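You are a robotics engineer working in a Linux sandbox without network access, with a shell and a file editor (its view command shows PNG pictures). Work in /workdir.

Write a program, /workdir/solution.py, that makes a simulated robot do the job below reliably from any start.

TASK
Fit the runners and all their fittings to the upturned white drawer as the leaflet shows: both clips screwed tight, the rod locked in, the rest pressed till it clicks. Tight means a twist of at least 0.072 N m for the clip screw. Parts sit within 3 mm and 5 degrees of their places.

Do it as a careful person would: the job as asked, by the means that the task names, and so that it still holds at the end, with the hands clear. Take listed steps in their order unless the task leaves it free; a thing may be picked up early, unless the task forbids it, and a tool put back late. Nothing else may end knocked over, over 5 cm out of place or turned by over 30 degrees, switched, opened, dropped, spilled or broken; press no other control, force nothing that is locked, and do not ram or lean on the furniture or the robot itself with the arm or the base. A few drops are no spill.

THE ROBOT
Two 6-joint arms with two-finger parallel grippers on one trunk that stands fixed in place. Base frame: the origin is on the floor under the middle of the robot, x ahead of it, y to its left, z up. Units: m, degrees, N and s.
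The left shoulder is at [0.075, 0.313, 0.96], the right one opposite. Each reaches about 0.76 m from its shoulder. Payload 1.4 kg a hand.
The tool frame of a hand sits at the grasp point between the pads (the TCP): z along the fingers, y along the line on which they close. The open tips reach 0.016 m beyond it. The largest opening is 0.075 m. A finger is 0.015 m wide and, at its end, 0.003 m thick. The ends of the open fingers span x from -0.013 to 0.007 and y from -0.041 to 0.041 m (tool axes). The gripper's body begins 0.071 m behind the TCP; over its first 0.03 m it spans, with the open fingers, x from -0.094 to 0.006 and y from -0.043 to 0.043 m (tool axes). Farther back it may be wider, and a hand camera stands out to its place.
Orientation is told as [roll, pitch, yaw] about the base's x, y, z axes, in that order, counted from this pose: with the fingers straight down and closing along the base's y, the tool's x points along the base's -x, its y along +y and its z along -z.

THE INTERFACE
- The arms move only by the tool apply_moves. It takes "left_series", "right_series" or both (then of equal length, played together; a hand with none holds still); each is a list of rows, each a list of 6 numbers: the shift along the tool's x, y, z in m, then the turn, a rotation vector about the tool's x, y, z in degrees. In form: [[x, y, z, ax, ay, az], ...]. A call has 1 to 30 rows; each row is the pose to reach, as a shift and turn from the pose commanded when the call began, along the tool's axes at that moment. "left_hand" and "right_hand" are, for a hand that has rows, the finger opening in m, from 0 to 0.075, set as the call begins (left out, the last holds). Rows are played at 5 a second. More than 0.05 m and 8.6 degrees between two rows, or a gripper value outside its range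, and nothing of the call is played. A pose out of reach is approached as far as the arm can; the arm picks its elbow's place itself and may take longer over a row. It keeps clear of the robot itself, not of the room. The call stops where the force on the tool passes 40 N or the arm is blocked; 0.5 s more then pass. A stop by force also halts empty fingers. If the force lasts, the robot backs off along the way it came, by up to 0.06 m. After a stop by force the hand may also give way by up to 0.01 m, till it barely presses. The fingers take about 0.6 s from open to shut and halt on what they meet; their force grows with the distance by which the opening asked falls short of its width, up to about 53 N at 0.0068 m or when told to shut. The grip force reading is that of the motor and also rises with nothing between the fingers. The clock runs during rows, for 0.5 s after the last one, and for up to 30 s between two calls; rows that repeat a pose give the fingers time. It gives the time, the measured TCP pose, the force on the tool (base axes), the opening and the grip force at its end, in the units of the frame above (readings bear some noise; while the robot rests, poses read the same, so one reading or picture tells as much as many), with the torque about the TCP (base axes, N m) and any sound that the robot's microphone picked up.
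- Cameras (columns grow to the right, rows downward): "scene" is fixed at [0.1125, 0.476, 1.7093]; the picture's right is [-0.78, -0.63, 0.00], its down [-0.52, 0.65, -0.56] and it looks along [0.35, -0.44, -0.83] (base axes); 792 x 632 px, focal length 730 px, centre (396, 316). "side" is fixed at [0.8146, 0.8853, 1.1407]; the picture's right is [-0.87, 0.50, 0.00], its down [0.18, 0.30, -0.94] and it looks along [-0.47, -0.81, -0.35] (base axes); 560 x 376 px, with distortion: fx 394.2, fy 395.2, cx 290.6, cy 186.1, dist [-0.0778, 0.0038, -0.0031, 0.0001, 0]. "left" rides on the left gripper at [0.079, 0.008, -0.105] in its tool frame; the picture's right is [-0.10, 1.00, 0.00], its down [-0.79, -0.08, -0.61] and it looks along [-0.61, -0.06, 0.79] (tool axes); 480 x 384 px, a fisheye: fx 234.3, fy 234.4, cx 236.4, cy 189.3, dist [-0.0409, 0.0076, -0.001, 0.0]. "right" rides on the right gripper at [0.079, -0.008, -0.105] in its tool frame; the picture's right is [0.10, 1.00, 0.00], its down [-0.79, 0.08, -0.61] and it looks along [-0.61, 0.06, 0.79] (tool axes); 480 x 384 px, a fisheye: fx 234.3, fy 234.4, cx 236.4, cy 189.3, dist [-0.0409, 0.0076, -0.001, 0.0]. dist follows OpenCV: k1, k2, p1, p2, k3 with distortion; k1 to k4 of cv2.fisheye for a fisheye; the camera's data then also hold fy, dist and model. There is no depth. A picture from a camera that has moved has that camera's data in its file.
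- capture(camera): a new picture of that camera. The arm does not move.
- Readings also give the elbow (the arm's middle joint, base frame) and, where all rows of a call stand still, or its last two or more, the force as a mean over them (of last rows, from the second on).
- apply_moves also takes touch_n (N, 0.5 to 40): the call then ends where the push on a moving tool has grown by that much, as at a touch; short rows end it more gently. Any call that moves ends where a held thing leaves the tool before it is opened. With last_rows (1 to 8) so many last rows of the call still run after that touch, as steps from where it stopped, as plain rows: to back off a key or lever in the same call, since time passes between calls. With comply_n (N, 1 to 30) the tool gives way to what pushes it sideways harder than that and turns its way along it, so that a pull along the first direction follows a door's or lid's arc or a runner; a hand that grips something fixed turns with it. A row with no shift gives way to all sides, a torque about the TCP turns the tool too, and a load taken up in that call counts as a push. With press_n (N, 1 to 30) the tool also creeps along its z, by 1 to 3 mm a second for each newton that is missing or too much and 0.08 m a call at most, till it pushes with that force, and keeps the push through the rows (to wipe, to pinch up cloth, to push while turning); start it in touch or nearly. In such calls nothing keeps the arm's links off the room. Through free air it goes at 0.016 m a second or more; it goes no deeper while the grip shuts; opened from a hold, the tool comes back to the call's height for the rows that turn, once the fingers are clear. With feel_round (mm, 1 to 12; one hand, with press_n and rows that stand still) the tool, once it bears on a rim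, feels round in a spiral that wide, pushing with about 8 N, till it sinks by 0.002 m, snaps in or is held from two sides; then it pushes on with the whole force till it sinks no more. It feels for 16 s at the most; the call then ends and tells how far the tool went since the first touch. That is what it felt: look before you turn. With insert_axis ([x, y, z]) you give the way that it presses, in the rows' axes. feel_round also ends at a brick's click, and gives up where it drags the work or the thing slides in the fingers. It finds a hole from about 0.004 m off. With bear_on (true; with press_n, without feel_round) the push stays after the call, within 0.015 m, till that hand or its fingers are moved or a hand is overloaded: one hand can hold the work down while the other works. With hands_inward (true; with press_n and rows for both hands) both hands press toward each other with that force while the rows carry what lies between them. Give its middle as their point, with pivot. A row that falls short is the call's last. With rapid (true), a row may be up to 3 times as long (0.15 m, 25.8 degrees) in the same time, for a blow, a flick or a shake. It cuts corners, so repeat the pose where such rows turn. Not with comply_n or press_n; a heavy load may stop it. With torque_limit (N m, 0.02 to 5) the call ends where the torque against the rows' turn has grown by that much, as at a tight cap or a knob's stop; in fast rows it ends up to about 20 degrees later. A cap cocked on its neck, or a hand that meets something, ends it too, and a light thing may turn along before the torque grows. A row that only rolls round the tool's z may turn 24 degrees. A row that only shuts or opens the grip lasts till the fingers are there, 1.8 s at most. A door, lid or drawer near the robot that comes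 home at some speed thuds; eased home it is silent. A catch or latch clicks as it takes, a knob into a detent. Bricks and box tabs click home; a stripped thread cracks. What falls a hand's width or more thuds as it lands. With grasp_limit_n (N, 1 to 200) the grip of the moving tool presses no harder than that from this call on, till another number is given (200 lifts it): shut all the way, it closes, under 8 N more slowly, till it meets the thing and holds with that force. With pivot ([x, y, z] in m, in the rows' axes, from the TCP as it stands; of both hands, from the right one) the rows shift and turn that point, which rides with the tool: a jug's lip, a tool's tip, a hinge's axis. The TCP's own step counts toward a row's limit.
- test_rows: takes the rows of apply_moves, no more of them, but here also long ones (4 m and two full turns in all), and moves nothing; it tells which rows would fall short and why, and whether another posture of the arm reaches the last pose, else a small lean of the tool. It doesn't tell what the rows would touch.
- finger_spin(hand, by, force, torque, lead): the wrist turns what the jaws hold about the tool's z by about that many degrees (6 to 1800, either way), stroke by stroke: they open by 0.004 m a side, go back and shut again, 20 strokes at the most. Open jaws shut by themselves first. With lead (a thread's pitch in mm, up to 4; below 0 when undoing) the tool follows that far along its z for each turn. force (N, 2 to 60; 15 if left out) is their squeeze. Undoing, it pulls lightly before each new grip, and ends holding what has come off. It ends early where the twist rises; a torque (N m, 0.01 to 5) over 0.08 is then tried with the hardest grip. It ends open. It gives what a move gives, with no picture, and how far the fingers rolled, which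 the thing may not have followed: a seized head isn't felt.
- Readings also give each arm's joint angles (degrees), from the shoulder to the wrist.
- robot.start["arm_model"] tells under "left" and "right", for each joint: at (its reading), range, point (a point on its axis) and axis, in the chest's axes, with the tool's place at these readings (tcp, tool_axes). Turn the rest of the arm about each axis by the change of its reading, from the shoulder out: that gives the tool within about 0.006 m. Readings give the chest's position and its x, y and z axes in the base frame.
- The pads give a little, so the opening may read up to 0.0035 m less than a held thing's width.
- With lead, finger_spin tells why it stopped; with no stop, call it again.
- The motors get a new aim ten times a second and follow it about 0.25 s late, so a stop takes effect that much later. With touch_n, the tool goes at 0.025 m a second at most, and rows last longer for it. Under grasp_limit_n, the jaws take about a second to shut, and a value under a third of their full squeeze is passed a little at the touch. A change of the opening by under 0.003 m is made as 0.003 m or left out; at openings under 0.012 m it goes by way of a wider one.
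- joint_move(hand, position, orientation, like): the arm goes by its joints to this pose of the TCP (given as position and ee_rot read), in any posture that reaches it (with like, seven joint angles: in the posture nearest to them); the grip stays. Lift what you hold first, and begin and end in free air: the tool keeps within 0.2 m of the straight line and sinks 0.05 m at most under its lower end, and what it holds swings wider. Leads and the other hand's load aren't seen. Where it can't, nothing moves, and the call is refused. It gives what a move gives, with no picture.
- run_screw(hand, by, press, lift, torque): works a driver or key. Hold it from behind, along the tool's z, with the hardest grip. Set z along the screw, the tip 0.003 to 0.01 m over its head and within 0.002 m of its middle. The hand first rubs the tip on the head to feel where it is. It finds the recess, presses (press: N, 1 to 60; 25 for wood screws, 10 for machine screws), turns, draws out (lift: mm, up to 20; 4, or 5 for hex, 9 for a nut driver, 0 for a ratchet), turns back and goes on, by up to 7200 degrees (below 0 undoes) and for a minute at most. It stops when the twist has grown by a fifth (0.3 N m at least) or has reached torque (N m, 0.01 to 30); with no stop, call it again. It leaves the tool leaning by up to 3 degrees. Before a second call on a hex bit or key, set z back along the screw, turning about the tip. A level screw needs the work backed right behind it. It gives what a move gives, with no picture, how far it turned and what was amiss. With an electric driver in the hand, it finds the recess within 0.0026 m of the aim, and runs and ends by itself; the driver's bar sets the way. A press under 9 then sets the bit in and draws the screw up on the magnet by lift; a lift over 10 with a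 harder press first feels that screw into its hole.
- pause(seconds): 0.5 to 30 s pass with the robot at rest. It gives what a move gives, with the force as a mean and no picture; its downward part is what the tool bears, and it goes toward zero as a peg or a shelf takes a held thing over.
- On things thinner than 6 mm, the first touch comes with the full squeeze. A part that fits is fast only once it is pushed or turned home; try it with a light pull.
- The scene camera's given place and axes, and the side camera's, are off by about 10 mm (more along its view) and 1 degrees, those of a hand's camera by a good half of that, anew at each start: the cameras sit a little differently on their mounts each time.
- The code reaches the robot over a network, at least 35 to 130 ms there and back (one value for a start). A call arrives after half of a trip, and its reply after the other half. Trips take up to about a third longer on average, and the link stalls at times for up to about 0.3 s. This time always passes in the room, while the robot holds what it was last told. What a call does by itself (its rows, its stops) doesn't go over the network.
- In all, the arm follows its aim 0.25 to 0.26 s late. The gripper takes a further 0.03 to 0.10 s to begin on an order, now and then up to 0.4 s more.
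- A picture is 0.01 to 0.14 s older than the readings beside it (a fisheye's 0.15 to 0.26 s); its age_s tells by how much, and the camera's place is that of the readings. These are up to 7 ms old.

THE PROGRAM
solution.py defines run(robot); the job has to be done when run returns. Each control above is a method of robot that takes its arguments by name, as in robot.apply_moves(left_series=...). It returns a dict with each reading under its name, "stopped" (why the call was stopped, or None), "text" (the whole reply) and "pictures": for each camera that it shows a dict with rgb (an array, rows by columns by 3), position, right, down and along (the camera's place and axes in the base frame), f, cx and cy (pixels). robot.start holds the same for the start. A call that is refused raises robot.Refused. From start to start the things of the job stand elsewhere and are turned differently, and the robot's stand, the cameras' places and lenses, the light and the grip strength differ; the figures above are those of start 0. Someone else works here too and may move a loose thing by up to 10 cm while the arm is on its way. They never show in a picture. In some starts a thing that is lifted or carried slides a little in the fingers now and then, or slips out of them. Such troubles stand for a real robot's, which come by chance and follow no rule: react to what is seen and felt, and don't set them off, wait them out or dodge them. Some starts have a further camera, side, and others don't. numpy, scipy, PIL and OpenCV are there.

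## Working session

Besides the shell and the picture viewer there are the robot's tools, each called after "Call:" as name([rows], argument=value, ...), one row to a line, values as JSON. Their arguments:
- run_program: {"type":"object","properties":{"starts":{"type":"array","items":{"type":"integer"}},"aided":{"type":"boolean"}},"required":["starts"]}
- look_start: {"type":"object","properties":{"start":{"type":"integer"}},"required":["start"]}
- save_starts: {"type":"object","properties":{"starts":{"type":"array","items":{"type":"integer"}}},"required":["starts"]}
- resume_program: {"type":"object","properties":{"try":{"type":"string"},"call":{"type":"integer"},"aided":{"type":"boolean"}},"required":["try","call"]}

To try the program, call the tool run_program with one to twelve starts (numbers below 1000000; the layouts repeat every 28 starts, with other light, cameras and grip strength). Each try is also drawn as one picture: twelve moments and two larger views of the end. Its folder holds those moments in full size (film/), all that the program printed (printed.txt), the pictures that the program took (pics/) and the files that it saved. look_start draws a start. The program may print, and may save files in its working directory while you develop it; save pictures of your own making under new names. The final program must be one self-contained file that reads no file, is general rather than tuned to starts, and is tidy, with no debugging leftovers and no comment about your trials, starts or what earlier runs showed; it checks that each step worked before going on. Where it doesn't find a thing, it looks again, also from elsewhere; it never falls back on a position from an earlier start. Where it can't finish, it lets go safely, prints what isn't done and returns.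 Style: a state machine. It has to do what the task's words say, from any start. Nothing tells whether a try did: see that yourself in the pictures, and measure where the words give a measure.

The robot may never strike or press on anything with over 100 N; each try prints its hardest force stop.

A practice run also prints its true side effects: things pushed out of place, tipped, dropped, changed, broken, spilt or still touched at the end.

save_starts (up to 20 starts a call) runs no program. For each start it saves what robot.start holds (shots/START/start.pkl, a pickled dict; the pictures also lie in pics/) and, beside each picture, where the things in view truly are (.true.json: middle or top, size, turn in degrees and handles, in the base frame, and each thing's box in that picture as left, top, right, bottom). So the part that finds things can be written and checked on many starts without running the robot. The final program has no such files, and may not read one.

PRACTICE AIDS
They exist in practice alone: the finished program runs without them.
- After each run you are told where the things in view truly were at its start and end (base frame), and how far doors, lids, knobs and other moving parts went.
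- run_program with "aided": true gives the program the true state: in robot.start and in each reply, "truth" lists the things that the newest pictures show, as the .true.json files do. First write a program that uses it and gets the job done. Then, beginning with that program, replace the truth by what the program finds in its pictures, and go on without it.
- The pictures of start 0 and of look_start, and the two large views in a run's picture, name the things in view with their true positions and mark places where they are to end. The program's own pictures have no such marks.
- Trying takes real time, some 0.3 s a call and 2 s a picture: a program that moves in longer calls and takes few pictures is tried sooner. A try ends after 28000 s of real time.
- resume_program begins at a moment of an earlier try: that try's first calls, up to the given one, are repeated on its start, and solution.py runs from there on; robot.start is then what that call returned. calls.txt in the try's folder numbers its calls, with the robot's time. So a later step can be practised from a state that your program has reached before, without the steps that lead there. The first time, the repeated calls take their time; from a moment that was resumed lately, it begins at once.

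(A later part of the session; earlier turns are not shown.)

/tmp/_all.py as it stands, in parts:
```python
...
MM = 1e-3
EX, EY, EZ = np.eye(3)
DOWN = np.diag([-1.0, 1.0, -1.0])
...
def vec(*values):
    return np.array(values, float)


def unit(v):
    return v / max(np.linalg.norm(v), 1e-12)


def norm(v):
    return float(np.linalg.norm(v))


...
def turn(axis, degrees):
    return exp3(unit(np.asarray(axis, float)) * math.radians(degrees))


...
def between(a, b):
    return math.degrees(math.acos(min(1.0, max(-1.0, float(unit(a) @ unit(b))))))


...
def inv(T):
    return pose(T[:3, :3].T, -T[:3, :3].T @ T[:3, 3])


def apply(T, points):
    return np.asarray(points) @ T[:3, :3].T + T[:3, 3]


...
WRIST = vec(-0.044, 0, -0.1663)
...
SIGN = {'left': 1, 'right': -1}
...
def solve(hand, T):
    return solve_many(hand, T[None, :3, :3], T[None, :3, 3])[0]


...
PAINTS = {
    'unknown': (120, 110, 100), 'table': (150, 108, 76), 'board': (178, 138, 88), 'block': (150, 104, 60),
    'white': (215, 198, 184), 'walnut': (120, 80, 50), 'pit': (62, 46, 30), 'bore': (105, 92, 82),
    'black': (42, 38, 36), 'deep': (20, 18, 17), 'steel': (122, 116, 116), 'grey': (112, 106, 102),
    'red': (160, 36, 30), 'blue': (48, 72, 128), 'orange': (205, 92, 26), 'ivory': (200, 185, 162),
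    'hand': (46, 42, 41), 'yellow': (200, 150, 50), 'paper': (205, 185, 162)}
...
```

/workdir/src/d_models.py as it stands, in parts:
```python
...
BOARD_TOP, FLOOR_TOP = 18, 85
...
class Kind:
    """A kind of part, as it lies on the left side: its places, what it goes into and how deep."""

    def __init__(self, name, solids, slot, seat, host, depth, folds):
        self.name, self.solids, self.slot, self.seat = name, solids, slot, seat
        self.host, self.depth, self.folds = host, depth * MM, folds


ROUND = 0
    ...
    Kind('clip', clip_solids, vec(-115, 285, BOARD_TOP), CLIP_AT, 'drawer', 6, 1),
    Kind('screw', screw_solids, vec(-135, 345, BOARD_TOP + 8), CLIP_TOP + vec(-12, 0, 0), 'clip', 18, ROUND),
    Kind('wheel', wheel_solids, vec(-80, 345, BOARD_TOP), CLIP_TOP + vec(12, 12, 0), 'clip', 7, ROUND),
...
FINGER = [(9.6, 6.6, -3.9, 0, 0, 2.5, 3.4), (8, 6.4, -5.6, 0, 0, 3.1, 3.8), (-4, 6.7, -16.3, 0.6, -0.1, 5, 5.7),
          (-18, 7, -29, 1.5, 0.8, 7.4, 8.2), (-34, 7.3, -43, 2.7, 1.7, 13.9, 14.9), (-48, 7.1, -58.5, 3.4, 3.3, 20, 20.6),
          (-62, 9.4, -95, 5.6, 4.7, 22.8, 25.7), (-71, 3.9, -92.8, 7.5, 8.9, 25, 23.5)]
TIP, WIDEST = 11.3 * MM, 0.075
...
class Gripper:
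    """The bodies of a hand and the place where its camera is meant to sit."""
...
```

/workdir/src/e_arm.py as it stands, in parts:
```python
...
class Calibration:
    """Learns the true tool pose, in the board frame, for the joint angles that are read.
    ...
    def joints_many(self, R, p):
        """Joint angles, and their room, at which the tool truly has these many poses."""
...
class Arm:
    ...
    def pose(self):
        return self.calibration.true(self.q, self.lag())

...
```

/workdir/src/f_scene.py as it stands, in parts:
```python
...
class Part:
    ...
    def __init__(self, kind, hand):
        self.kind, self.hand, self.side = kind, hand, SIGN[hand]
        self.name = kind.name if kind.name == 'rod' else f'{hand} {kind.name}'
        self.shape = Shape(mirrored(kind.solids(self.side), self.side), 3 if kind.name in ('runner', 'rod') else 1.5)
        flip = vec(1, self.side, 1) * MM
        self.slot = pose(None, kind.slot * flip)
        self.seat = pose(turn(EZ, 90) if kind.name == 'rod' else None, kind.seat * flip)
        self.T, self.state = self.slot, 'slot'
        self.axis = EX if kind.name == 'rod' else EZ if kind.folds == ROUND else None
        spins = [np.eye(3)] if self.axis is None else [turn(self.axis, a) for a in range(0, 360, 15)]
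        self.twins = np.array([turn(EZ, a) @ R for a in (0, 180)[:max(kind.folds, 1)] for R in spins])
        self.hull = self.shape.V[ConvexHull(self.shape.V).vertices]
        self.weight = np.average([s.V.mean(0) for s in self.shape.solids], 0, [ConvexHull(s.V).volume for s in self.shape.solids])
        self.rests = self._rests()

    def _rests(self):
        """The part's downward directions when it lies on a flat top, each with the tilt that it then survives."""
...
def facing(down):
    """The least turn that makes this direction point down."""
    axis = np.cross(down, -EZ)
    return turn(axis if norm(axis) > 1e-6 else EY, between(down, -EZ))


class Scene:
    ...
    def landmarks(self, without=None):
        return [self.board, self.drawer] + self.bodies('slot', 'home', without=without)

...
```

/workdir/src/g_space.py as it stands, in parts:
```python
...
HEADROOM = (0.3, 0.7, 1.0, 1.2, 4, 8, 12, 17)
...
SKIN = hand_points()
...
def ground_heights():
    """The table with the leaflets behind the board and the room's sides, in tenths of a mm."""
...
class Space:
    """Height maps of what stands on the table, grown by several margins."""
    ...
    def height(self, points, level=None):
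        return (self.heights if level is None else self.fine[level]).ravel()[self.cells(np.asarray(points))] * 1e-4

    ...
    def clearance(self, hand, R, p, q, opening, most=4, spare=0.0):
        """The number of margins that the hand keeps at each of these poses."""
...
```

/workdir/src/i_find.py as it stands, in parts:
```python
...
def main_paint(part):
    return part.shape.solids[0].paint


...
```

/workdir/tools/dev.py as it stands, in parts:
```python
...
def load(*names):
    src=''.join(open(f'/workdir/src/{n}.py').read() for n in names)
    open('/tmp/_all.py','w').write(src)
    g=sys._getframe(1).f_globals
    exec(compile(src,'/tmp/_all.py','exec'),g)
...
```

```bash
cd /workdir; cat > src/h_grasp.py <<'E'


# ---------------------------------------------------------------- ways to hold a part

GRIP_POINT = vec(1, 0, 7) * MM
TAKING_GAPS = ((7, 7, 0.0), (4.5, 4.5, 0.4), (2.7, 2.7, 1.3), (1.2, 6, 2.2), (6, 1.2, 2.2))
LEAVING_GAPS = ((3.5, 3.5, 0.0), (1.7, 1.7, 0.8))
TIGHTNESS = vec(np.inf, 4.0, 1.8, 0.7, 0.0)
REGRASP = 5.0
STAGES = [(-0.09, 0.3), (-0.11, 0.23), (-0.03, 0.23), (0.0, 0.31), (-0.03, 0.02), (0.07, 0.25), (-0.1, 0.34), (0.04, 0.03)]


def pad_lines():
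    """Places on and round a pad in mm: x, z, how far the pad recedes there, and 1 on its rim, 2 inside, 0 beside it."""
    profile, rows = np.array(FINGER)[::-1], []
    for z in (12.7, 10.6, 8.6, 6.6, 4.5, 2, -1, -5, -11, -19, -30, -44, -60):
        near, far, recess = (np.interp(z, profile[:, 0], profile[:, k]) for k in (1, 2, 3))
        for x in np.linspace(far + 0.3, near - 0.3, 2 + int((near - far) / (2.6 if z > -3 else 9))):
            rows.append([x, z, recess, 0 if z > 11 else 1 + (-3 < z < 9 and far + 1.5 < x < near - 1.5)])
        rows += [[x, z, recess, 0] for x in (far - 2, near + 2)]
    return np.array(rows, np.float32)


PAD = pad_lines()


def extents(solids, points, axis):
    """Where lines through the points, along an axis of the solids' frame, first enter and last leave them."""
    low, high = np.full(len(points), np.inf), np.full(len(points), -np.inf)
    for s in solids:
        across = np.delete(np.arange(3), axis)
        at = np.flatnonzero(((points >= s.V.min(0)) & (points <= s.V.max(0)))[:, across].all(1))
        slope = np.where(np.abs(s.N[:, axis]) < 1e-6, 1e-6, s.N[:, axis])
        t = -(points[at][:, across] @ s.N[:, across].T + s.D) / slope
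        enter, leave = t[:, slope < 0].max(1), t[:, slope > 0].min(1)
        at, enter, leave = at[enter < leave], enter[enter < leave], leave[enter < leave]
        low[at], high[at] = np.minimum(low[at], enter), np.maximum(high[at], leave)
    return low, high


class Grips:
    """Tool poses in a part's frame that hold it, with the width held, the width to pass over and a cost."""

    def __init__(self, R, p, width, span, cost, attitude):
        self.R, self.p, self.width, self.span, self.cost, self.attitude = R, p, width, span, cost, attitude

    def __len__(self):
        return len(self.p)

    @staticmethod
    def single(held, width):
        G = inv(held)
        return Grips(G[None, :3, :3], G[None, :3, 3], vec(width), vec(width), vec(0), np.zeros(1, int))

    @staticmethod
    def of(part):
        solids = [s for s in part.shape.solids if not s.flat]
        main = np.vstack([s.V for s in solids[:3 if part.kind.name == 'bearing' else 1]])
        low, high = np.maximum(main.min(0), -0.078), np.minimum(main.max(0), 0.078)
        if part.kind.name == 'damper':
            solids = solids[:-1]
        elif part.kind.name == 'screw':
            low[2] = -0.006
        steps = [np.linspace(a + MM, b - MM, 7 if b - a > 0.012 else 5) for a, b in zip(low, high)]
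        along = None if part.axis is None else int(part.axis.argmax())
        found = []
        for axis in range(3) if along is None else (1, along):
            u, v = np.delete(np.arange(3), axis)
            spots = np.array([a * np.eye(3)[u] + b * np.eye(3)[v] for a in steps[u] for b in steps[v]])
            for sign in (1, -1)[:1 if axis == 1 and len(part.twins) > 1 else 2]:
                for swing in range(0, 1 if axis == along else 360, 10):
                    y = sign * np.eye(3)[axis]
                    z = turn(y, swing) @ np.eye(3)[u]
                    found.append(Grips._tried(part, solids, np.c_[np.cross(y, z), y, z], spots, axis, len(found)))
        return Grips(*map(np.concatenate, zip(*found)))

    @staticmethod
    def _tried(part, solids, R, spots, axis, attitude):
        p = spots - R @ GRIP_POINT
        lines = p[:, None] + (PAD[:, :2] * MM) @ R[:, ::2].T
        low, high = (e.reshape(len(p), -1) for e in extents(solids, lines.reshape(-1, 3), axis))
        low, high, on, inner = low + PAD[:, 2] * MM, high - PAD[:, 2] * MM, PAD[:, 3] > 0, PAD[:, 3] > 1
        bottom, top = np.minimum(low[:, on].min(1), 1), np.maximum(high[:, on].max(1), -1)
        both = (low < bottom[:, None] + 0.4 * MM) & (high > top[:, None] - 0.4 * MM)
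        middle, count = (top + bottom) / 2, (both & inner).sum(1)
        span = 2 * np.maximum(high.max(1) - middle, middle - low.min(1))
        p[:, axis] += middle
        palm = (part.shape.points[::4] - p[:, None]) @ R
        clear = ~((palm[..., 2] < -0.06) & (palm[..., 0] > -0.1) & (palm[..., 0] < 0.11)).any(1)
        keep = np.flatnonzero((count > 1) & (span < WIDEST - 0.004) & (top - bottom > 0.003) & clear)
        touch = both[keep] & on
        centre = touch @ PAD[:, :2] / touch.sum(1, keepdims=True)
        spread = np.sqrt((touch * ((PAD[:, :2] - centre[:, None]) ** 2).sum(2)).sum(1) / touch.sum(1))
        depth = TIP / MM - np.where(touch, PAD[:, 1], 99).min(1)
        lever = np.linalg.norm(np.delete(spots[keep] - part.weight, axis, 1), axis=1) / (0.6 * part.shape.radius + 0.004)
        cost = 2.5 / spread + 8 / depth ** 2 + 1.5 * (np.abs(centre[:, 0] - 1) / 6) ** 3 + 0.6 * lever ** 2 - 0.7
        return np.repeat(R[None], len(keep), 0), p[keep], (top - bottom)[keep], span[keep], cost, np.full(len(keep), attitude)


def rate(arm, space, R, p, width, span, gaps, rise=0.0):
    """The cost of standing at each tool pose with the fingers round a part, and the number of the best gaps."""
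    cost, choice = np.full(len(p), np.inf), np.zeros(len(p), int)
    at = np.flatnonzero(R[:, 2, 2] < -0.3)
    if len(at):
        q, room = arm.calibration.joints_many(R[at], p[at])
        at, q, room = at[room > 2], q[room > 2], room[room > 2]
    if len(at) and rise:
        room = np.minimum(room, arm.calibration.joints_many(R[at], p[at] + rise * EZ)[1])
        at, q, room = at[room > 2], q[room > 2], room[room > 2]
    if not len(at):
        return cost, choice
    shut = space.clearance(arm.hand, R[at], p[at], q, width[at])
    for k, (a, b, price) in enumerate(gaps):
        i = np.flatnonzero((cost[at] > price + TIGHTNESS[shut]) & (span[at] + (a + b) * MM < WIDEST))
        if len(i):
            j = at[i]
            level = space.clearance(arm.hand, R[j], p[j] + R[j, :, 1] * (a - b) * MM / 2, q[i], span[j] + (a + b) * MM)
            total = price + TIGHTNESS[np.minimum(level, shut[i])]
            choice[j[total < cost[j]]] = k
            cost[j] = np.minimum(cost[j], total)
    cost[at] += np.maximum(6 / room - 0.4, 0) + 1.5 * R[at, 2, 1] ** 2
    return cost, choice


def placed(grips, R, p):
    """The grips' tool poses for a part at each of these poses, and the number of the grip in each."""
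    return (R[:, None] @ grips.R).reshape(-1, 3, 3), (grips.p @ R.transpose(0, 2, 1) + p[:, None]).reshape(-1, 3), \
        np.tile(np.arange(len(grips)), len(R))


def turned(R, p, turns, pivots):
    return turns @ R, pivots + (turns @ (p - pivots)[..., None])[..., 0]


def approach(T):
    """The way up from a grip that keeps the pads sliding along the part."""
    return unit(EZ - T[2, 1] * T[:3, 1])


class Plan:
    """Chooses grips that bring a part home, by way of laying it down and taking it anew where one grip won't do."""

    def __init__(self, arm, part, space):
        if part.grips is None:
            part.grips = Grips.of(part)
        self.arm, self.part, self.space, self.grips = arm, part, space, part.grips
        self.onward = self.at_seat(self.grips).min(0)
        self.stages = self.values = None

    def at_seat(self, grips):
        """The cost of bringing the part home with each grip, for each of its turns that look the same."""
        part = self.part
        at = part.seat[:3, 3] + part.kind.stands * EZ
        R, p, g = placed(grips, part.seat[:3, :3] @ part.twins, np.tile(at, (len(part.twins), 1)))
        cost = rate(self.arm, self.space, R, p, grips.width[g], grips.span[g], LEAVING_GAPS, part.kind.depth + 0.012)[0]
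        overhang = np.linalg.norm((p + R @ WRIST - at)[:, :2], axis=1)
        return (cost + 3 * (1 + R[:, 2, 2]) + 5 * overhang).reshape(len(part.twins), -1)

    def _stances(self, grips, down, margin, tilted):
        """Tool poses for the part lying on the plane z = 0, or held a little short of that; their costs, grips and turns."""
        part = self.part
        turns = facing(down) @ part.twins
        R, p, g = placed(grips, turns, -turns @ part.weight)
        twin = np.repeat(np.arange(len(turns)), len(grips))
        keep = (R[:, 2, 2] < -0.15) & (np.abs(R[:, 2, 1]) < (0.9 if part.axis is None or len(grips) == 1 else 0.3))
        R, p, g, twin = R[keep], p[keep], g[keep], twin[keep]
        lean = np.cross(R[:, :, 2], -EZ) + 1e-9
        lean = lean / np.linalg.norm(lean, axis=1, keepdims=True) * math.radians(tilted * min(16, max(margin - 7, 0)))
        lean = Rotation.from_rotvec(lean).as_matrix() if len(R) else R
        R, p = turned(R, p, lean, 0 * p)
        p[:, 2] += 0.0015 * tilted - ((lean @ turns[twin])[:, 2] @ (part.hull - part.weight).T).min(1)
        sides = SKIN[:, 3] * R[:, 2, 1:2] * (grips.span[g, None] / 2 + 0.003)
        heights = (R[:, 2] @ SKIN[:, :3].T * MM + p[:, 2:] + sides) / MM
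        level = sum((heights > np.take(HEADROOM, k + SKIN[:, 4].astype(int))).all(1) for k in range(4))
        keep = level > 0
        return R[keep], p[keep], TIGHTNESS[level[keep]] + 1.2 * tilted, g[keep], twin[keep]

    def _on_stages(self, grips, rest, gaps, tilted):
        """For each stage of this rest and each grip: the cost of standing there, and the tool poses that were judged."""
        stages = [s for s in self.stages if s[0] == rest]
        R, p, flat, g, twin = self._stances(grips, *self.part.rests[rest], tilted)
        costs = np.full((len(stages), len(grips)), np.inf)
        if not len(p) or not stages:
            return costs, []
        order = np.argsort(flat + 0.3 * grips.cost[g])
        _, first, member = np.unique((twin * 1000 + grips.attitude[g])[order], return_index=True, return_inverse=True)
        first, member = order[first], member[np.argsort(order)]
        frames = np.array([s[1] for s in stages])
        Rs, ps, _ = placed(Grips(R[first], p[first], *[None] * 4), frames[:, :3, :3], frames[:, :3, 3])
        each = np.tile(g[first], len(stages))
        cost = rate(self.arm, self.space, Rs, ps, grips.width[each], grips.span[each], gaps, 0.02)[0].reshape(len(stages), -1)
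        cost = cost[:, member] + flat - np.minimum(flat[first][member], cost[:, member])
        np.minimum.at(costs, (np.arange(len(stages))[:, None], g), cost)
        return costs, [frame @ pose(R[i], p[i]) for frame, i in zip(frames, cost.argmin(1))]

    def _find_stages(self):
        """Flat free places where the part can lie: the rest, a frame on the ground and the part's pose."""
        part, space, self.stages, places = self.part, self.space, [], 0
        for x, y in STAGES:
            at, before = vec(x, y * self.arm.side, 0), len(self.stages)
            at[2] = (BOARD_TOP if y > 0.15 else FLOOR_TOP) * MM
            if places == 4 or y < 0.15 and list(PAINTS)[main_paint(part)] in ('ivory', 'steel', 'grey'):
                continue
            for rest, (down, margin) in enumerate(part.rests):
                for yaw in range(0, 360, 30 * (1 if margin > 9 else 99))[:99 * (margin > 9)]:
                    frame, R = pose(turn(EZ, yaw), at), facing(down)
                    T = frame @ pose(R, -R @ part.weight - EZ * (R[2] @ (part.hull - part.weight).T).min())
                    points = apply(T, part.shape.points[::5])
                    if np.abs(space.height(points, 5) - HEADROOM[5] * MM - at[2]).max() < 0.002:
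                        self.stages.append((rest, frame, T))
            places += len(self.stages) > before
        self.stages.sort(key=lambda s: s[0])

    def _laying(self, grips):
        rests = range(len(self.part.rests))
        results = [[self._on_stages(grips, rest, LEAVING_GAPS[:1], tilted) for rest in rests] for tilted in (0, 0.5, 1)]
        return [(np.vstack([c for c, _ in result]), result) for result in results]

    def widen(self):
        """Works out what it costs to get home from each stage, and with each grip by way of a stage."""
        if self.stages is not None:
            return
        self._find_stages()
        self.values = np.zeros(0)
        if not self.stages:
            return
        rests = range(len(self.part.rests))
        take = np.vstack([self._on_stages(self.grips, rest, TAKING_GAPS[1:2], 0)[0] for rest in rests]) + self.grips.cost
        lay = np.min([np.vstack([self._on_stages(self.grips, rest, LEAVING_GAPS[:1], tilted)[0] for rest in rests])
                      for tilted in (0, 1)], 0)
        risk = np.array([REGRASP + 25 / self.part.rests[s[0]][1] for s in self.stages])
        for _ in range(4):
            self.values = (take + self.onward).min(1) + risk
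            self.onward = np.minimum(self.onward, (lay + self.values[:, None]).min(0))

    def _taking(self, skewed, failed):
        part, grips = self.part, self.grips
        twins = part.twins if part.state != 'slot' or part.axis is not None else part.twins[:2]
        R, p, g = placed(grips, part.T[:3, :3] @ twins, np.tile(part.T[:3, 3], (len(twins), 1)))
        twin, extra, span = np.repeat(np.arange(len(twins)), len(grips)), np.zeros(len(g)), grips.span[g]
        keep = np.flatnonzero((R[:, 2, 2] < (0.1 if skewed else -0.3)) & np.isfinite(self.onward[g]))
        R, p, g, twin, extra, span = (a[keep] for a in (R, p, g, twin, extra, span))
        if skewed and len(g):
            most = min(0.52, 0.016 / part.shape.radius)
            skews = np.array([s * most * vec(math.cos(a), 0, math.sin(a))
                              for s, n in ((0.5, 6), (1, 10)) for a in np.arange(n) * 2 * math.pi / n])
            keep = np.argsort(grips.cost[g] + np.random.default_rng(len(failed)).uniform(0, 3, len(g)))[:6000]
            size, pivots = np.linalg.norm(skews, axis=1), p[keep] + R[keep] @ GRIP_POINT
            R = (R[keep, None] @ Rotation.from_rotvec(skews).as_matrix()).reshape(-1, 3, 3)
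            p = np.repeat(pivots, len(skews), 0) - R @ GRIP_POINT
            span = (span[keep, None] * np.cos(size) + 0.022 * np.sin(size)).ravel()
            g, twin = np.repeat(g[keep], len(skews)), np.repeat(twin[keep], len(skews))
            extra = np.tile(1 + 3 * (size / most) ** 2, len(keep))
        if not len(g):
            return None
        cost, choice = rate(self.arm, self.space, R, p, grips.width[g], span, TAKING_GAPS, 0.02)
        cost += grips.cost[g] + self.onward[g] + extra + 1.0 * (1 + R[:, 2, 2])
        for T in failed:
            cost += 4 * np.exp((np.sum(R * T[:3, :3], (1, 2)) - 3) / 0.15)
        for i in np.argsort(cost)[:60]:
            if not np.isfinite(cost[i]):
                break
            a, b, _ = TAKING_GAPS[choice[i]]
            take = Take(pose(R[i], p[i] + R[i, :, 1] * (a - b) * MM / 2), span[i] + (a + b) * MM, grips.width[g[i]],
                        inv(pose(grips.R[g[i]], grips.p[g[i]])), part.T @ pose(twins[twin[i]]), cost[i], skewed)
            if self.open_above(take.tool, take.opening):
                return take
        return None

    def open_above(self, T, opening):
        p = T[:3, 3] + np.outer((0.004, 0.01, 0.018, 0.026), approach(T))
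        R = np.repeat(T[None, :3, :3], len(p), 0)
        q, room = self.arm.calibration.joints_many(R, p)
        return room.min() > 0.5 and self.space.clearance(self.arm.hand, R, p, q, opening, 1).all()

    def take(self, failed=()):
        """The best way to take the part from where it lies, or None; failed lists tool poses that didn't work."""
        best = self._taking(False, failed)
        if best is None or best.cost > REGRASP + 3:
            self.widen()
            best = self._taking(False, failed)
        if best is None or best.cost > 2 * REGRASP + 3:
            best = min(filter(None, (best, self._taking(True, failed))), key=lambda take: take.cost, default=None)
        return best

    def leave(self, held, width, home=True):
        """Where the held part is to go: its pose, and whether that is its seat. None if there is no place for it."""
        grip, part = Grips.single(held, width), self.part
        direct = self.at_seat(grip)[:, 0] + (0 if home else np.inf)
        options = [(direct.min() - 2, part.seat @ pose(part.twins[direct.argmin()]), True)]
        if direct.min() > REGRASP + 3:
            self.widen()
            for rest in range(len(part.rests)):
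                values = np.minimum(self.values[[s[0] == rest for s in self.stages]], 40)
                for tilted in (0, 0.5, 1):
                    costs, tools = self._on_stages(grip, rest, LEAVING_GAPS, tilted)
                    options += [(cost + value, tool @ held, False) for cost, value, tool in zip(costs[:, 0], values, tools)]
        best = min(options, key=lambda option: option[0])
        return best[1:] if np.isfinite(best[0]) else None


class Take:
    """A planned grip: the tool's pose and opening, the width held, the part's pose in the hand and where it lies."""

    def __init__(self, tool, opening, width, held, lying, cost, skewed):
        self.tool, self.opening, self.width, self.held = tool, opening, width, held
        self.lying, self.cost, self.skewed = lying, cost, skewed
E
python - <<'E'
p='/workdir/src/d_models.py';s=open(p).read()
s=s.replace('''    """A kind of part, as it lies on the left side: its places, what it goes into and how deep."""

    def __init__(self, name, solids, slot, seat, host, depth, folds):
        self.name, self.solids, self.slot, self.seat = name, solids, slot, seat
        self.host, self.depth, self.folds = host, depth * MM, folds
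''','''    """A kind of part, as it lies on the left side: its places, what it goes into, how deep, and how high it is let go."""

    def __init__(self, name, solids, slot, seat, host, depth, folds, stands=0):
        self.name, self.solids, self.slot, self.seat = name, solids, slot, seat
        self.host, self.depth, self.folds, self.stands = host, depth * MM, folds, stands * MM
''').replace("'clip', 18, ROUND),","'clip', 18, ROUND, 5),")
open(p,'w').write(s)
p='/workdir/src/f_scene.py';s=open(p).read()
s=s.replace("        self.rests = self._rests()\n","        self.rests, self.grips = self._rests(), None\n")
open(p,'w').write(s)
p='/workdir/src/h_grasp.py';s=open(p).read()
a=s.index("    def _laying(self");b=s.index("    def widen(")
s=s[:a]+s[b:]
s=s.replace("for yaw in range(0, 360, 30 * (1 if margin > 9 else 99))[:99 * (margin > 9)]:","for yaw in range(0, 360 * (margin > 9), 30):")
s=s.replace("        twins = part.twins if part.state != 'slot' or part.axis is not None else part.twins[:2]\n","        twins = part.twins\n")
open(p,'w').write(s)
E
cat > tools/t_plan.py <<'E'
import sys;sys.path.insert(0,'/workdir/tools');from dev import *
load('a_base','b_shapes','c_vision','d_models','e_arm','f_scene','g_space','i_find','h_grasp')
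class FakeArm:
    def __init__(s,hand,board):
        s.hand=hand;s.side=SIGN[hand];s.calibration=Calibration(hand,board);s.gripper=Gripper(hand);s.mount=s.gripper.camera;s.opening=0.03
        s.rest=s.q=solve(hand,pose(DOWN,(0.27,0.42*s.side,0.97)))
ORDER=[(k,h) for ks in(('clip',),('screw',),('lever','wheel'),('runner',),('damper','buffer'),('bearing',),('rod',),('lock',)) for h in SIGN for k in ks if (k,h)!=('rod','right')]
def att(T):
    z=T[:3,2];return f"lean{between(z,-EZ):.0f}{'c' if T[2,0]<-0.05 else 'f'} cz{T[2,1]:.1f}"
if __name__=='__main__':
    scene=Scene();ground=ground_heights()
    for p in scene.parts:
        if p.hand=='left':
            t0=time.time();p.grips=g=Grips.of(p);print(p.name,len(g),f'{time.time()-t0:.1f}s',np.unique((g.width*1e3).round()),np.percentile(g.cost,[0,25,50,90]).round(1),[(round(between(d,-EZ)),round(m)) for d,m in p.rests])
    for bx,by in((.353,-.015),(.453,.035),(.503,-.115),(.553,-.065)):
        board=pose(None,(bx,by,.72));arm=FakeArm('left',board);print(bx,by)
        for p in scene.parts: p.state,p.T='slot',p.slot
        for k,h in ORDER:
            p=scene.part(k,h)
            if h=='left':
                t0=time.time();space=Space(ground,scene.landmarks(p)+[scene.driver]);t1=time.time();P=Plan(arm,p,space);t=P.take()
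                if t is None: print('  ',k,'NONE')
                else:
                    L=P.leave(t.held,t.width);G=inv(t.held);print('  ',k,f'{t.cost:.1f} w{t.width*1e3:.0f} o{t.opening*1e3:.0f}',att(t.tool),'tip',(apply(G,(0,0,TIP))*1e3).round(),'c',G[:3,1].round(),L and (L[1],att(L[0]@G)),f'{t1-t0:.1f} {time.time()-t1:.1f}s')
            p.state,p.T='home',p.seat
E
export OMP_NUM_THREADS=1; python tools/t_plan.py
```

```text
left clip 7519 0.2s [12. 17. 18. 37. 52.] [-0.1  0.   0.3  1.1] [(180, 70), (8, 33), (90, 12), (90, 12), (90, 12), (90, 14), (90, 14)]
left screw 582 0.0s [ 4.  8.  9. 22.] [-0.1  1.5  1.7  2.4] [(82, 42), (0, 8), (180, 27)]
left wheel 904 0.0s [10. 16. 17. 20. 21. 22.] [0.2 0.5 0.8 2. ] [(90, 23), (180, 64), (41, 26), (0, 14)]
left lever 6990 0.2s [ 9. 10. 14. 16. 17. 18. 42.] [-0.1  0.2  0.4  1.4] [(90, 13), (0, 11), (90, 31), (90, 7), (167, 32), (90, 31), (30, 8)]
left runner 2978 0.2s [22. 26. 27. 28. 37. 38.] [-0.1 -0.   0.2  0.7] [(90, 39), (147, 18), (44, 5), (23, 26), (90, 41)]
left damper 7028 0.2s [15. 16. 21. 22. 52. 67. 68.] [-0.2  0.2  0.5  2. ] [(90, 35), (90, 35), (0, 11), (180, 37), (90, 11)]
left buffer 1371 0.0s [14. 15. 16. 21.] [0.1 0.5 0.8 1.9] [(90, 16), (112, 5), (0, 10), (180, 43)]
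left bearing 7133 0.2s [21. 22. 27. 28.] [-0.2  0.1  0.4  1.4] [(90, 41), (90, 34), (180, 41), (36, 14), (41, 15), (0, 9)]
rod 499 0.0s [8.] [-0.2  0.2  0.4  1.2] [(0, 79)]
left lock 6320 0.1s [ 8.  9. 13. 14. 22. 28.] [-0.1  0.2  0.4  1.5] [(90, 10), (29, 3), (0, 25), (180, 63), (90, 12)]
0.353 -0.015
   clip 0.7 w52 o66 lean10f cz0.0 tip [14.  0.  4.] c [0. 1. 0.] (True, 'lean10f cz0.0') 0.0 0.0s
   screw 2.5 w9 o23 lean20f cz0.0 tip [-2.  0. -1.] c [0. 1. 0.] (True, 'lean20f cz0.0') 0.0 0.1s
   lever 0.0 w14 o28 lean10c cz0.0 tip [8. 0. 3.] c [0. 1. 0.] (True, 'lean10c cz0.0') 0.0 0.0s
   wheel 0.5 w22 o36 lean10c cz0.0 tip [ 2. -0.  3.] c [0. 1. 0.] (True, 'lean10c cz0.0') 0.0 0.1s
   runner 0.4 w26 o40 lean10f cz0.0 tip [-25.   0.  16.] c [0. 1. 0.] (True, 'lean10f cz0.0') 0.0 0.0s
   damper -0.0 w16 o30 lean10c cz0.0 tip [-7.  0.  4.] c [0. 1. 0.] (True, 'lean10c cz0.0') 0.0 0.0s
   buffer 0.6 w16 o30 lean10c cz0.0 tip [2. 0. 3.] c [0. 1. 0.] (True, 'lean10c cz0.0') 0.0 0.2s
   bearing -0.0 w22 o36 lean10c cz0.0 tip [2. 0. 3.] c [0. 1. 0.] (True, 'lean10c cz0.0') 0.0 0.1s
   rod 0.3 w8 o22 lean20c cz0.0 tip [-2. -0.  7.] c [0. 1. 0.] (True, 'lean20c cz0.0') 0.0 0.1s
   lock 0.5 w28 o42 lean0f cz0.0 tip [ 0. -1.  2.] c [1. 0. 0.] (True, 'lean0f cz0.0') 0.0 0.0s
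0.453 0.035
   clip 0.1 w52 o66 lean0f cz0.0 tip [3. 0. 2.] c [0. 1. 0.] (True, 'lean0f cz0.0') 0.0 0.0s
   screw 1.8 w9 o23 lean10c cz0.0 tip [ 4.  0. -1.] c [0. 1. 0.] (True, 'lean10c cz0.0') 0.0 0.1s
   lever 0.0 w14 o28 lean10c cz0.0 tip [8. 0. 3.] c [0. 1. 0.] (True, 'lean10c cz0.0') 0.0 0.0s
   wheel 0.5 w22 o36 lean10c cz0.0 tip [ 2. -0.  3.] c [0. 1. 0.] (True, 'lean10c cz0.0') 0.0 0.1s
   runner 0.4 w26 o40 lean0f cz0.0 tip [-25.   0.  16.] c [0. 1. 0.] (True, 'lean0f cz0.0') 0.0 0.0s
   damper -0.0 w16 o30 lean10c cz0.0 tip [-7.  0.  4.] c [0. 1. 0.] (True, 'lean10c cz0.0') 0.0 0.0s
   buffer 0.6 w16 o30 lean10c cz0.0 tip [2. 0. 3.] c [0. 1. 0.] (True, 'lean10c cz0.0') 0.0 0.2s
   bearing 0.2 w22 o36 lean20c cz0.0 tip [2. 0. 4.] c [0. 1. 0.] (True, 'lean20c cz0.0') 0.0 0.0s
   rod 0.7 w8 o22 lean20c cz0.0 tip [ 2.  0. -7.] c [0. 1. 0.] (True, 'lean25c cz0.3') 0.0 0.1s
   lock 0.7 w22 o36 lean20c cz0.0 tip [2. 0. 4.] c [0. 1. 0.] (True, 'lean20c cz0.0') 0.0 0.0s
0.503 -0.115
   clip 0.3 w52 o66 lean10c cz0.0 tip [-2.  0.  4.] c [0. 1. 0.] (True, 'lean10c cz0.0') 0.0 0.0s
   screw 1.9 w9 o23 lean10c cz0.0 tip [ 2.  0. -1.] c [0. 1. 0.] (True, 'lean10c cz0.0') 0.0 0.1s
   lever 0.4 w14 o28 lean20c cz0.0 tip [9. 0. 5.] c [0. 1. 0.] (True, 'lean20c cz0.0') 0.0 0.0s
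   wheel 0.7 w22 o36 lean10c cz0.0 tip [ 2. -0.  3.] c [0. 1. 0.] (True, 'lean10c cz0.0') 0.0 0.1s
   runner 0.7 w26 o40 lean20c cz0.0 tip [-23.   0.  17.] c [0. 1. 0.] (True, 'lean20c cz0.0') 0.0 0.0s
   damper 0.7 w16 o30 lean30c cz0.0 tip [3. 0. 5.] c [0. 1. 0.] (True, 'lean30c cz0.0') 0.0 0.0s
   buffer 0.6 w16 o30 lean10c cz0.0 tip [2. 0. 3.] c [0. 1. 0.] (True, 'lean10c cz0.0') 0.0 0.1s
   bearing 2.0 w22 o36 lean40c cz0.0 tip [-5.  0. 15.] c [0. 1. 0.] (True, 'lean40c cz0.0') 0.0 0.0s
   rod 2.5 w8 o22 lean40c cz0.0 tip [-22.  -0.  -3.] c [0. 1. 0.] (True, 'lean48c cz0.5') 0.0 0.1s
   lock 4.8 w22 o36 lean40c cz0.0 tip [-5.  0.  5.] c [0. 1. 0.] (True, 'lean40c cz0.0') 0.0 0.0s
0.553 -0.065
   clip 0.3 w52 o66 lean20c cz0.0 tip [10.  0.  5.] c [0. 1. 0.] (True, 'lean20c cz0.0') 0.0 0.0s
   screw 1.9 w9 o23 lean10c cz0.0 tip [ 2.  0. -1.] c [0. 1. 0.] (True, 'lean10c cz0.0') 0.0 0.1s
   lever 0.4 w14 o28 lean20c cz0.0 tip [9. 0. 5.] c [0. 1. 0.] (True, 'lean20c cz0.0') 0.0 0.0s
   wheel 0.8 w22 o36 lean0f cz0.0 tip [1. 0. 3.] c [0. 1. 0.] (True, 'lean0f cz0.0') 0.0 0.1s
   runner 0.8 w26 o40 lean20c cz0.0 tip [-23.   0.  17.] c [0. 1. 0.] (True, 'lean20c cz0.0') 0.0 0.0s
   damper 0.7 w16 o30 lean30c cz0.0 tip [3. 0. 5.] c [0. 1. 0.] (True, 'lean30c cz0.0') 0.0 0.0s
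   buffer 0.6 w16 o30 lean10c cz0.0 tip [2. 0. 3.] c [0. 1. 0.] (True, 'lean10c cz0.0') 0.0 0.1s
   bearing 8.6 w22 o36 lean40c cz0.0 tip [-9.  0. 15.] c [0. 1. 0.] (True, 'lean40c cz0.0') 0.0 1.1s
   rod 2.8 w8 o22 lean20c cz0.0 tip [-23.   0.  -7.] c [0. 1. 0.] (True, 'lean48c cz0.7') 0.0 0.1s
   lock 10.1 w22 o36 lean30c cz0.0 tip [-1.  0.  4.] c [0. 1. 0.] (False, 'lean30c cz0.0') 0.0 0.7s
```

```bash
cd /workdir; ls runs/015_start196/pics | head -6; head -5 runs/015_start196/calls.txt; grep -n " peck\| aim" runs/014_start{10,38,66,94,122}/log.txt | cut -c15-125 | head -50
```

```text
000_left.json
000_left.png
000_right.json
000_right.png
000_scene.json
000_scene.png
1 3.6 s apply_moves
2 5.1 s apply_moves
3 5.3 s capture
4 8.9 s apply_moves
5 9.1 s capture
10/log.txt:10: aim kin [-0.87  0.33  8.38 -0.01  0.02 -0.03] F [-0.3  0.1 -0.2]
10/log.txt:11: peck 0.68 [0.14 0.23 1.65 0.07 0.1  0.13] F [-0.1  0.8  0. ] (array([-88.,  72.,  90.]), -90.0, 
10/log.txt:26: aim kin [ 0.62  0.5   9.6  -0.03 -0.06  0.02] F [-1.1  1.5 -0.7]
10/log.txt:27: peck 0.69 [-0.32  0.43  1.46  0.03  0.13  0.18] F [-1.4  1.1 -0.2] (array([-77.,  85., 100.]), -
10/log.txt:41: aim kin [-1.03 -0.63  9.86 -0.06  0.25 -0.  ] F [ 0.4 -0.7 -0.9]
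10/log.txt:42: peck 0.69 [-0.35 -0.    1.59  0.17 -0.05  0.  ] F [ 0.1 -0.5  1.4] (array([-76.,  58., 104.]), -
38/log.txt:12: aim kin [-6.23  0.18 14.21 -0.03  1.06 -0.7 ] F [-1.3  1.1  0.9]
38/log.txt:13: peck 0.75 [-5.68  0.85 13.97  0.24  0.98 -0.62] F [-5.8  3.5  6. ] (array([ -1., 115., 115.]), -
38/log.txt:14: aim kin [ 2.06  0.18  6.62 -0.03 -0.19 -0.02] F [-4.9  2.1 -1.8]
38/log.txt:15: peck 0.71 [ 1.01 -0.29  2.61  0.09 -0.09 -0.08] F [-3.8  3.5 -0.1] (array([  6., 114., 104.]), -
38/log.txt:33: aim kin [-0.56 -0.5   7.99  0.17  0.28  0.1 ] F [-0.4  1.1  0. ]
38/log.txt:34: peck 0.78 [0.28 1.29 5.81 0.07 0.09 0.09] F [-3.9  3.4  1.8] (array([  1., 115., 118.]), -90.0, 
38/log.txt:35: aim kin [ 1.54  0.42  7.14 -0.07  0.01 -0.09] F [-0.7 -0.9 -0.5]
38/log.txt:36: peck 0.77 [-0.06  0.14  3.23 -0.07  0.24 -0.03] F [ 0.  -1.2  0.6] (array([  1., 114., 115.]), -
38/log.txt:50: aim kin [ 0.1   0.34  7.71  0.09  0.39 -0.05] F [ 0.3  1.1 -0.5]
38/log.txt:51: peck 0.76 [ 0.26  0.03  1.42 -0.21 -0.   -0.11] F [1.  0.2 0.8] (array([-95., 114., 112.]), -90.
38/log.txt:66: aim kin [-25.14   9.45  23.23  -1.64  -2.    -0.42] F [-3.   1.   6.6]
38/log.txt:67: peck 0.76 [-27.84  10.15  22.48  -1.5   -1.77  -0.08] F [-3.6  2.5  9.2] (array([ 71., 124., 137
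38/log.txt:68: aim kin [-26.87  10.52  22.72  -1.6   -1.65  -0.09] F [-0.3  0.2  7.5]
38/log.txt:69: peck 0.77 [-28.23  10.13  22.53  -1.5   -1.69  -0.23] F [ 0.6 -1.  13. ] (array([ 71., 124., 137
38/log.txt:70: aim kin [-30.17  11.84  19.71  -1.19  -1.04   0.04] F [-1.7  0.3  5.7]
38/log.txt:71: peck 0.63 [-27.72  11.5   22.29  -1.88  -1.8   -0.38] F [-6.2  3.   7.9] (array([ 71., 124., 137
38/log.txt:72: aim kin [-30.89  12.35  20.03  -1.08  -0.59  -0.16] F [-2.2  1.1  6.2]
38/log.txt:73: peck 0.65 [-27.5   11.52  22.26  -1.68  -1.54  -0.4 ] F [-2.  -0.3  9.8] (array([ 71., 124., 137
38/log.txt:74: aim kin [-26.14  10.88  28.62  -1.99  -2.3   -0.17] F [-4.3  0.9  8.5]
38/log.txt:75: peck 0.67 [-27.23  11.56  22.14  -1.44  -1.12  -0.3 ] F [0.  0.  9.9] (array([ 72., 124., 137.])
38/log.txt:76: aim kin [-26.4   10.96  24.61  -1.63  -1.45  -0.15] F [-0.3 -0.6  7.9]
38/log.txt:77: peck 0.76 [-27.09  10.03  22.55  -1.51  -1.69  -0.24] F [-5.3  2.5  9.3] (array([ 72., 124., 137
38/log.txt:78: aim kin [-28.47  11.65  22.7   -1.46  -1.03  -0.15] F [-5.   2.2  6.7]
38/log.txt:79: peck 0.77 [-26.87  10.03  22.5   -1.75  -1.72  -0.32] F [-5.4  2.1  8.3] (array([ 72., 124., 137
38/log.txt:80: aim kin [-26.12  10.48  23.04  -1.95  -2.14  -0.29] F [ 0.1 -0.7  7.2]
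38/log.txt:81: peck 0.67 [-26.43  11.32  22.27  -1.62  -1.36  -0.37] F [-1.9  0.9 10.2] (array([ 73., 124., 137
66/log.txt:11: aim kin [0.02 2.39 6.44 0.18 0.02 0.12] F [ 0.  -1.5  0.1]
66/log.txt:12: peck 0.75 [-0.33  1.78  6.62  0.19  0.11 -0.03] F [-0.5 -0.5  2.8] (array([-89.,  74.,  94.]), -
66/log.txt:13: aim kin [-0.35  0.14  8.16  0.    0.01 -0.23] F [-2.2  2.2 -1.5]
66/log.txt:14: peck 0.75 [-0.37  1.68  6.45 -0.13 -0.09  0.02] F [-0.2 -0.1  1.9] (array([-89.,  74.,  94.]), -
66/log.txt:15: aim kin [ 0.41  0.5   9.57 -0.11 -0.15  0.02] F [-3.3  2.9 -0.8]
66/log.txt:16: peck 0.75 [0.19 0.97 6.53 0.2  0.23 0.03] F [0.8 0.3 2.3] (array([-88.,  73.,  94.]), -90.0, 1, 
66/log.txt:17: aim kin [-0.74  0.55  8.34  0.12  0.21 -0.01] F [ 2.  -1.3 -0.2]
66/log.txt:18: peck 0.71 [0.08 0.16 0.73 0.01 0.1  0.18] F [-1.2  2.3 -0.8] (array([-88.,  72.,  88.]), -90.0, 
66/log.txt:33: aim kin [-0.65  2.12  8.08  0.16  0.07  0.02] F [-1.3  0.4 -1.5]
66/log.txt:34: peck 0.76 [-0.8   2.4   7.01  0.05  0.2   0.12] F [-1.3  0.4  2.5] (array([-77.,  86., 105.]), -
66/log.txt:35: aim kin [-0.02  1.94 10.66  0.05  0.01  0.1 ] F [-3.8  3.4 -1.5]
66/log.txt:36: peck 0.76 [-0.06  1.94  7.07 -0.12 -0.    0.01] F [-0.3  1.4  2.2] (array([-76.,  86., 106.]), -
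66/log.txt:37: aim kin [ 0.72 -0.99 11.46 -0.17 -0.19  0.06] F [-2.5  1.3 -1.2]
66/log.txt:38: peck 0.76 [-0.41  0.54  1.41  0.36  0.48  0.08] F [ 3.2 -1.8  1.5] (array([-77.,  85., 100.]), -
66/log.txt:51: aim kin [-2.37  2.04  7.62  0.19  0.25  0.02] F [-2.9  2.9 -1.1]
66/log.txt:52: peck 0.73 [-1.28  0.05  7.28 -0.    0.04 -0.18] F [-0.7  0.7  2.9] (array([-77.,  58., 110.]), -
66/log.txt:53: aim kin [-0.07  0.49  9.69  0.06  0.06 -0.28] F [-0.3 -0.2 -0.4]
66/log.txt:54: peck 0.74 [-0.42  2.17  7.3   0.27  0.27  0.01] F [-2.2  1.3  2.9] (array([-76.,  60., 110.]), -
```

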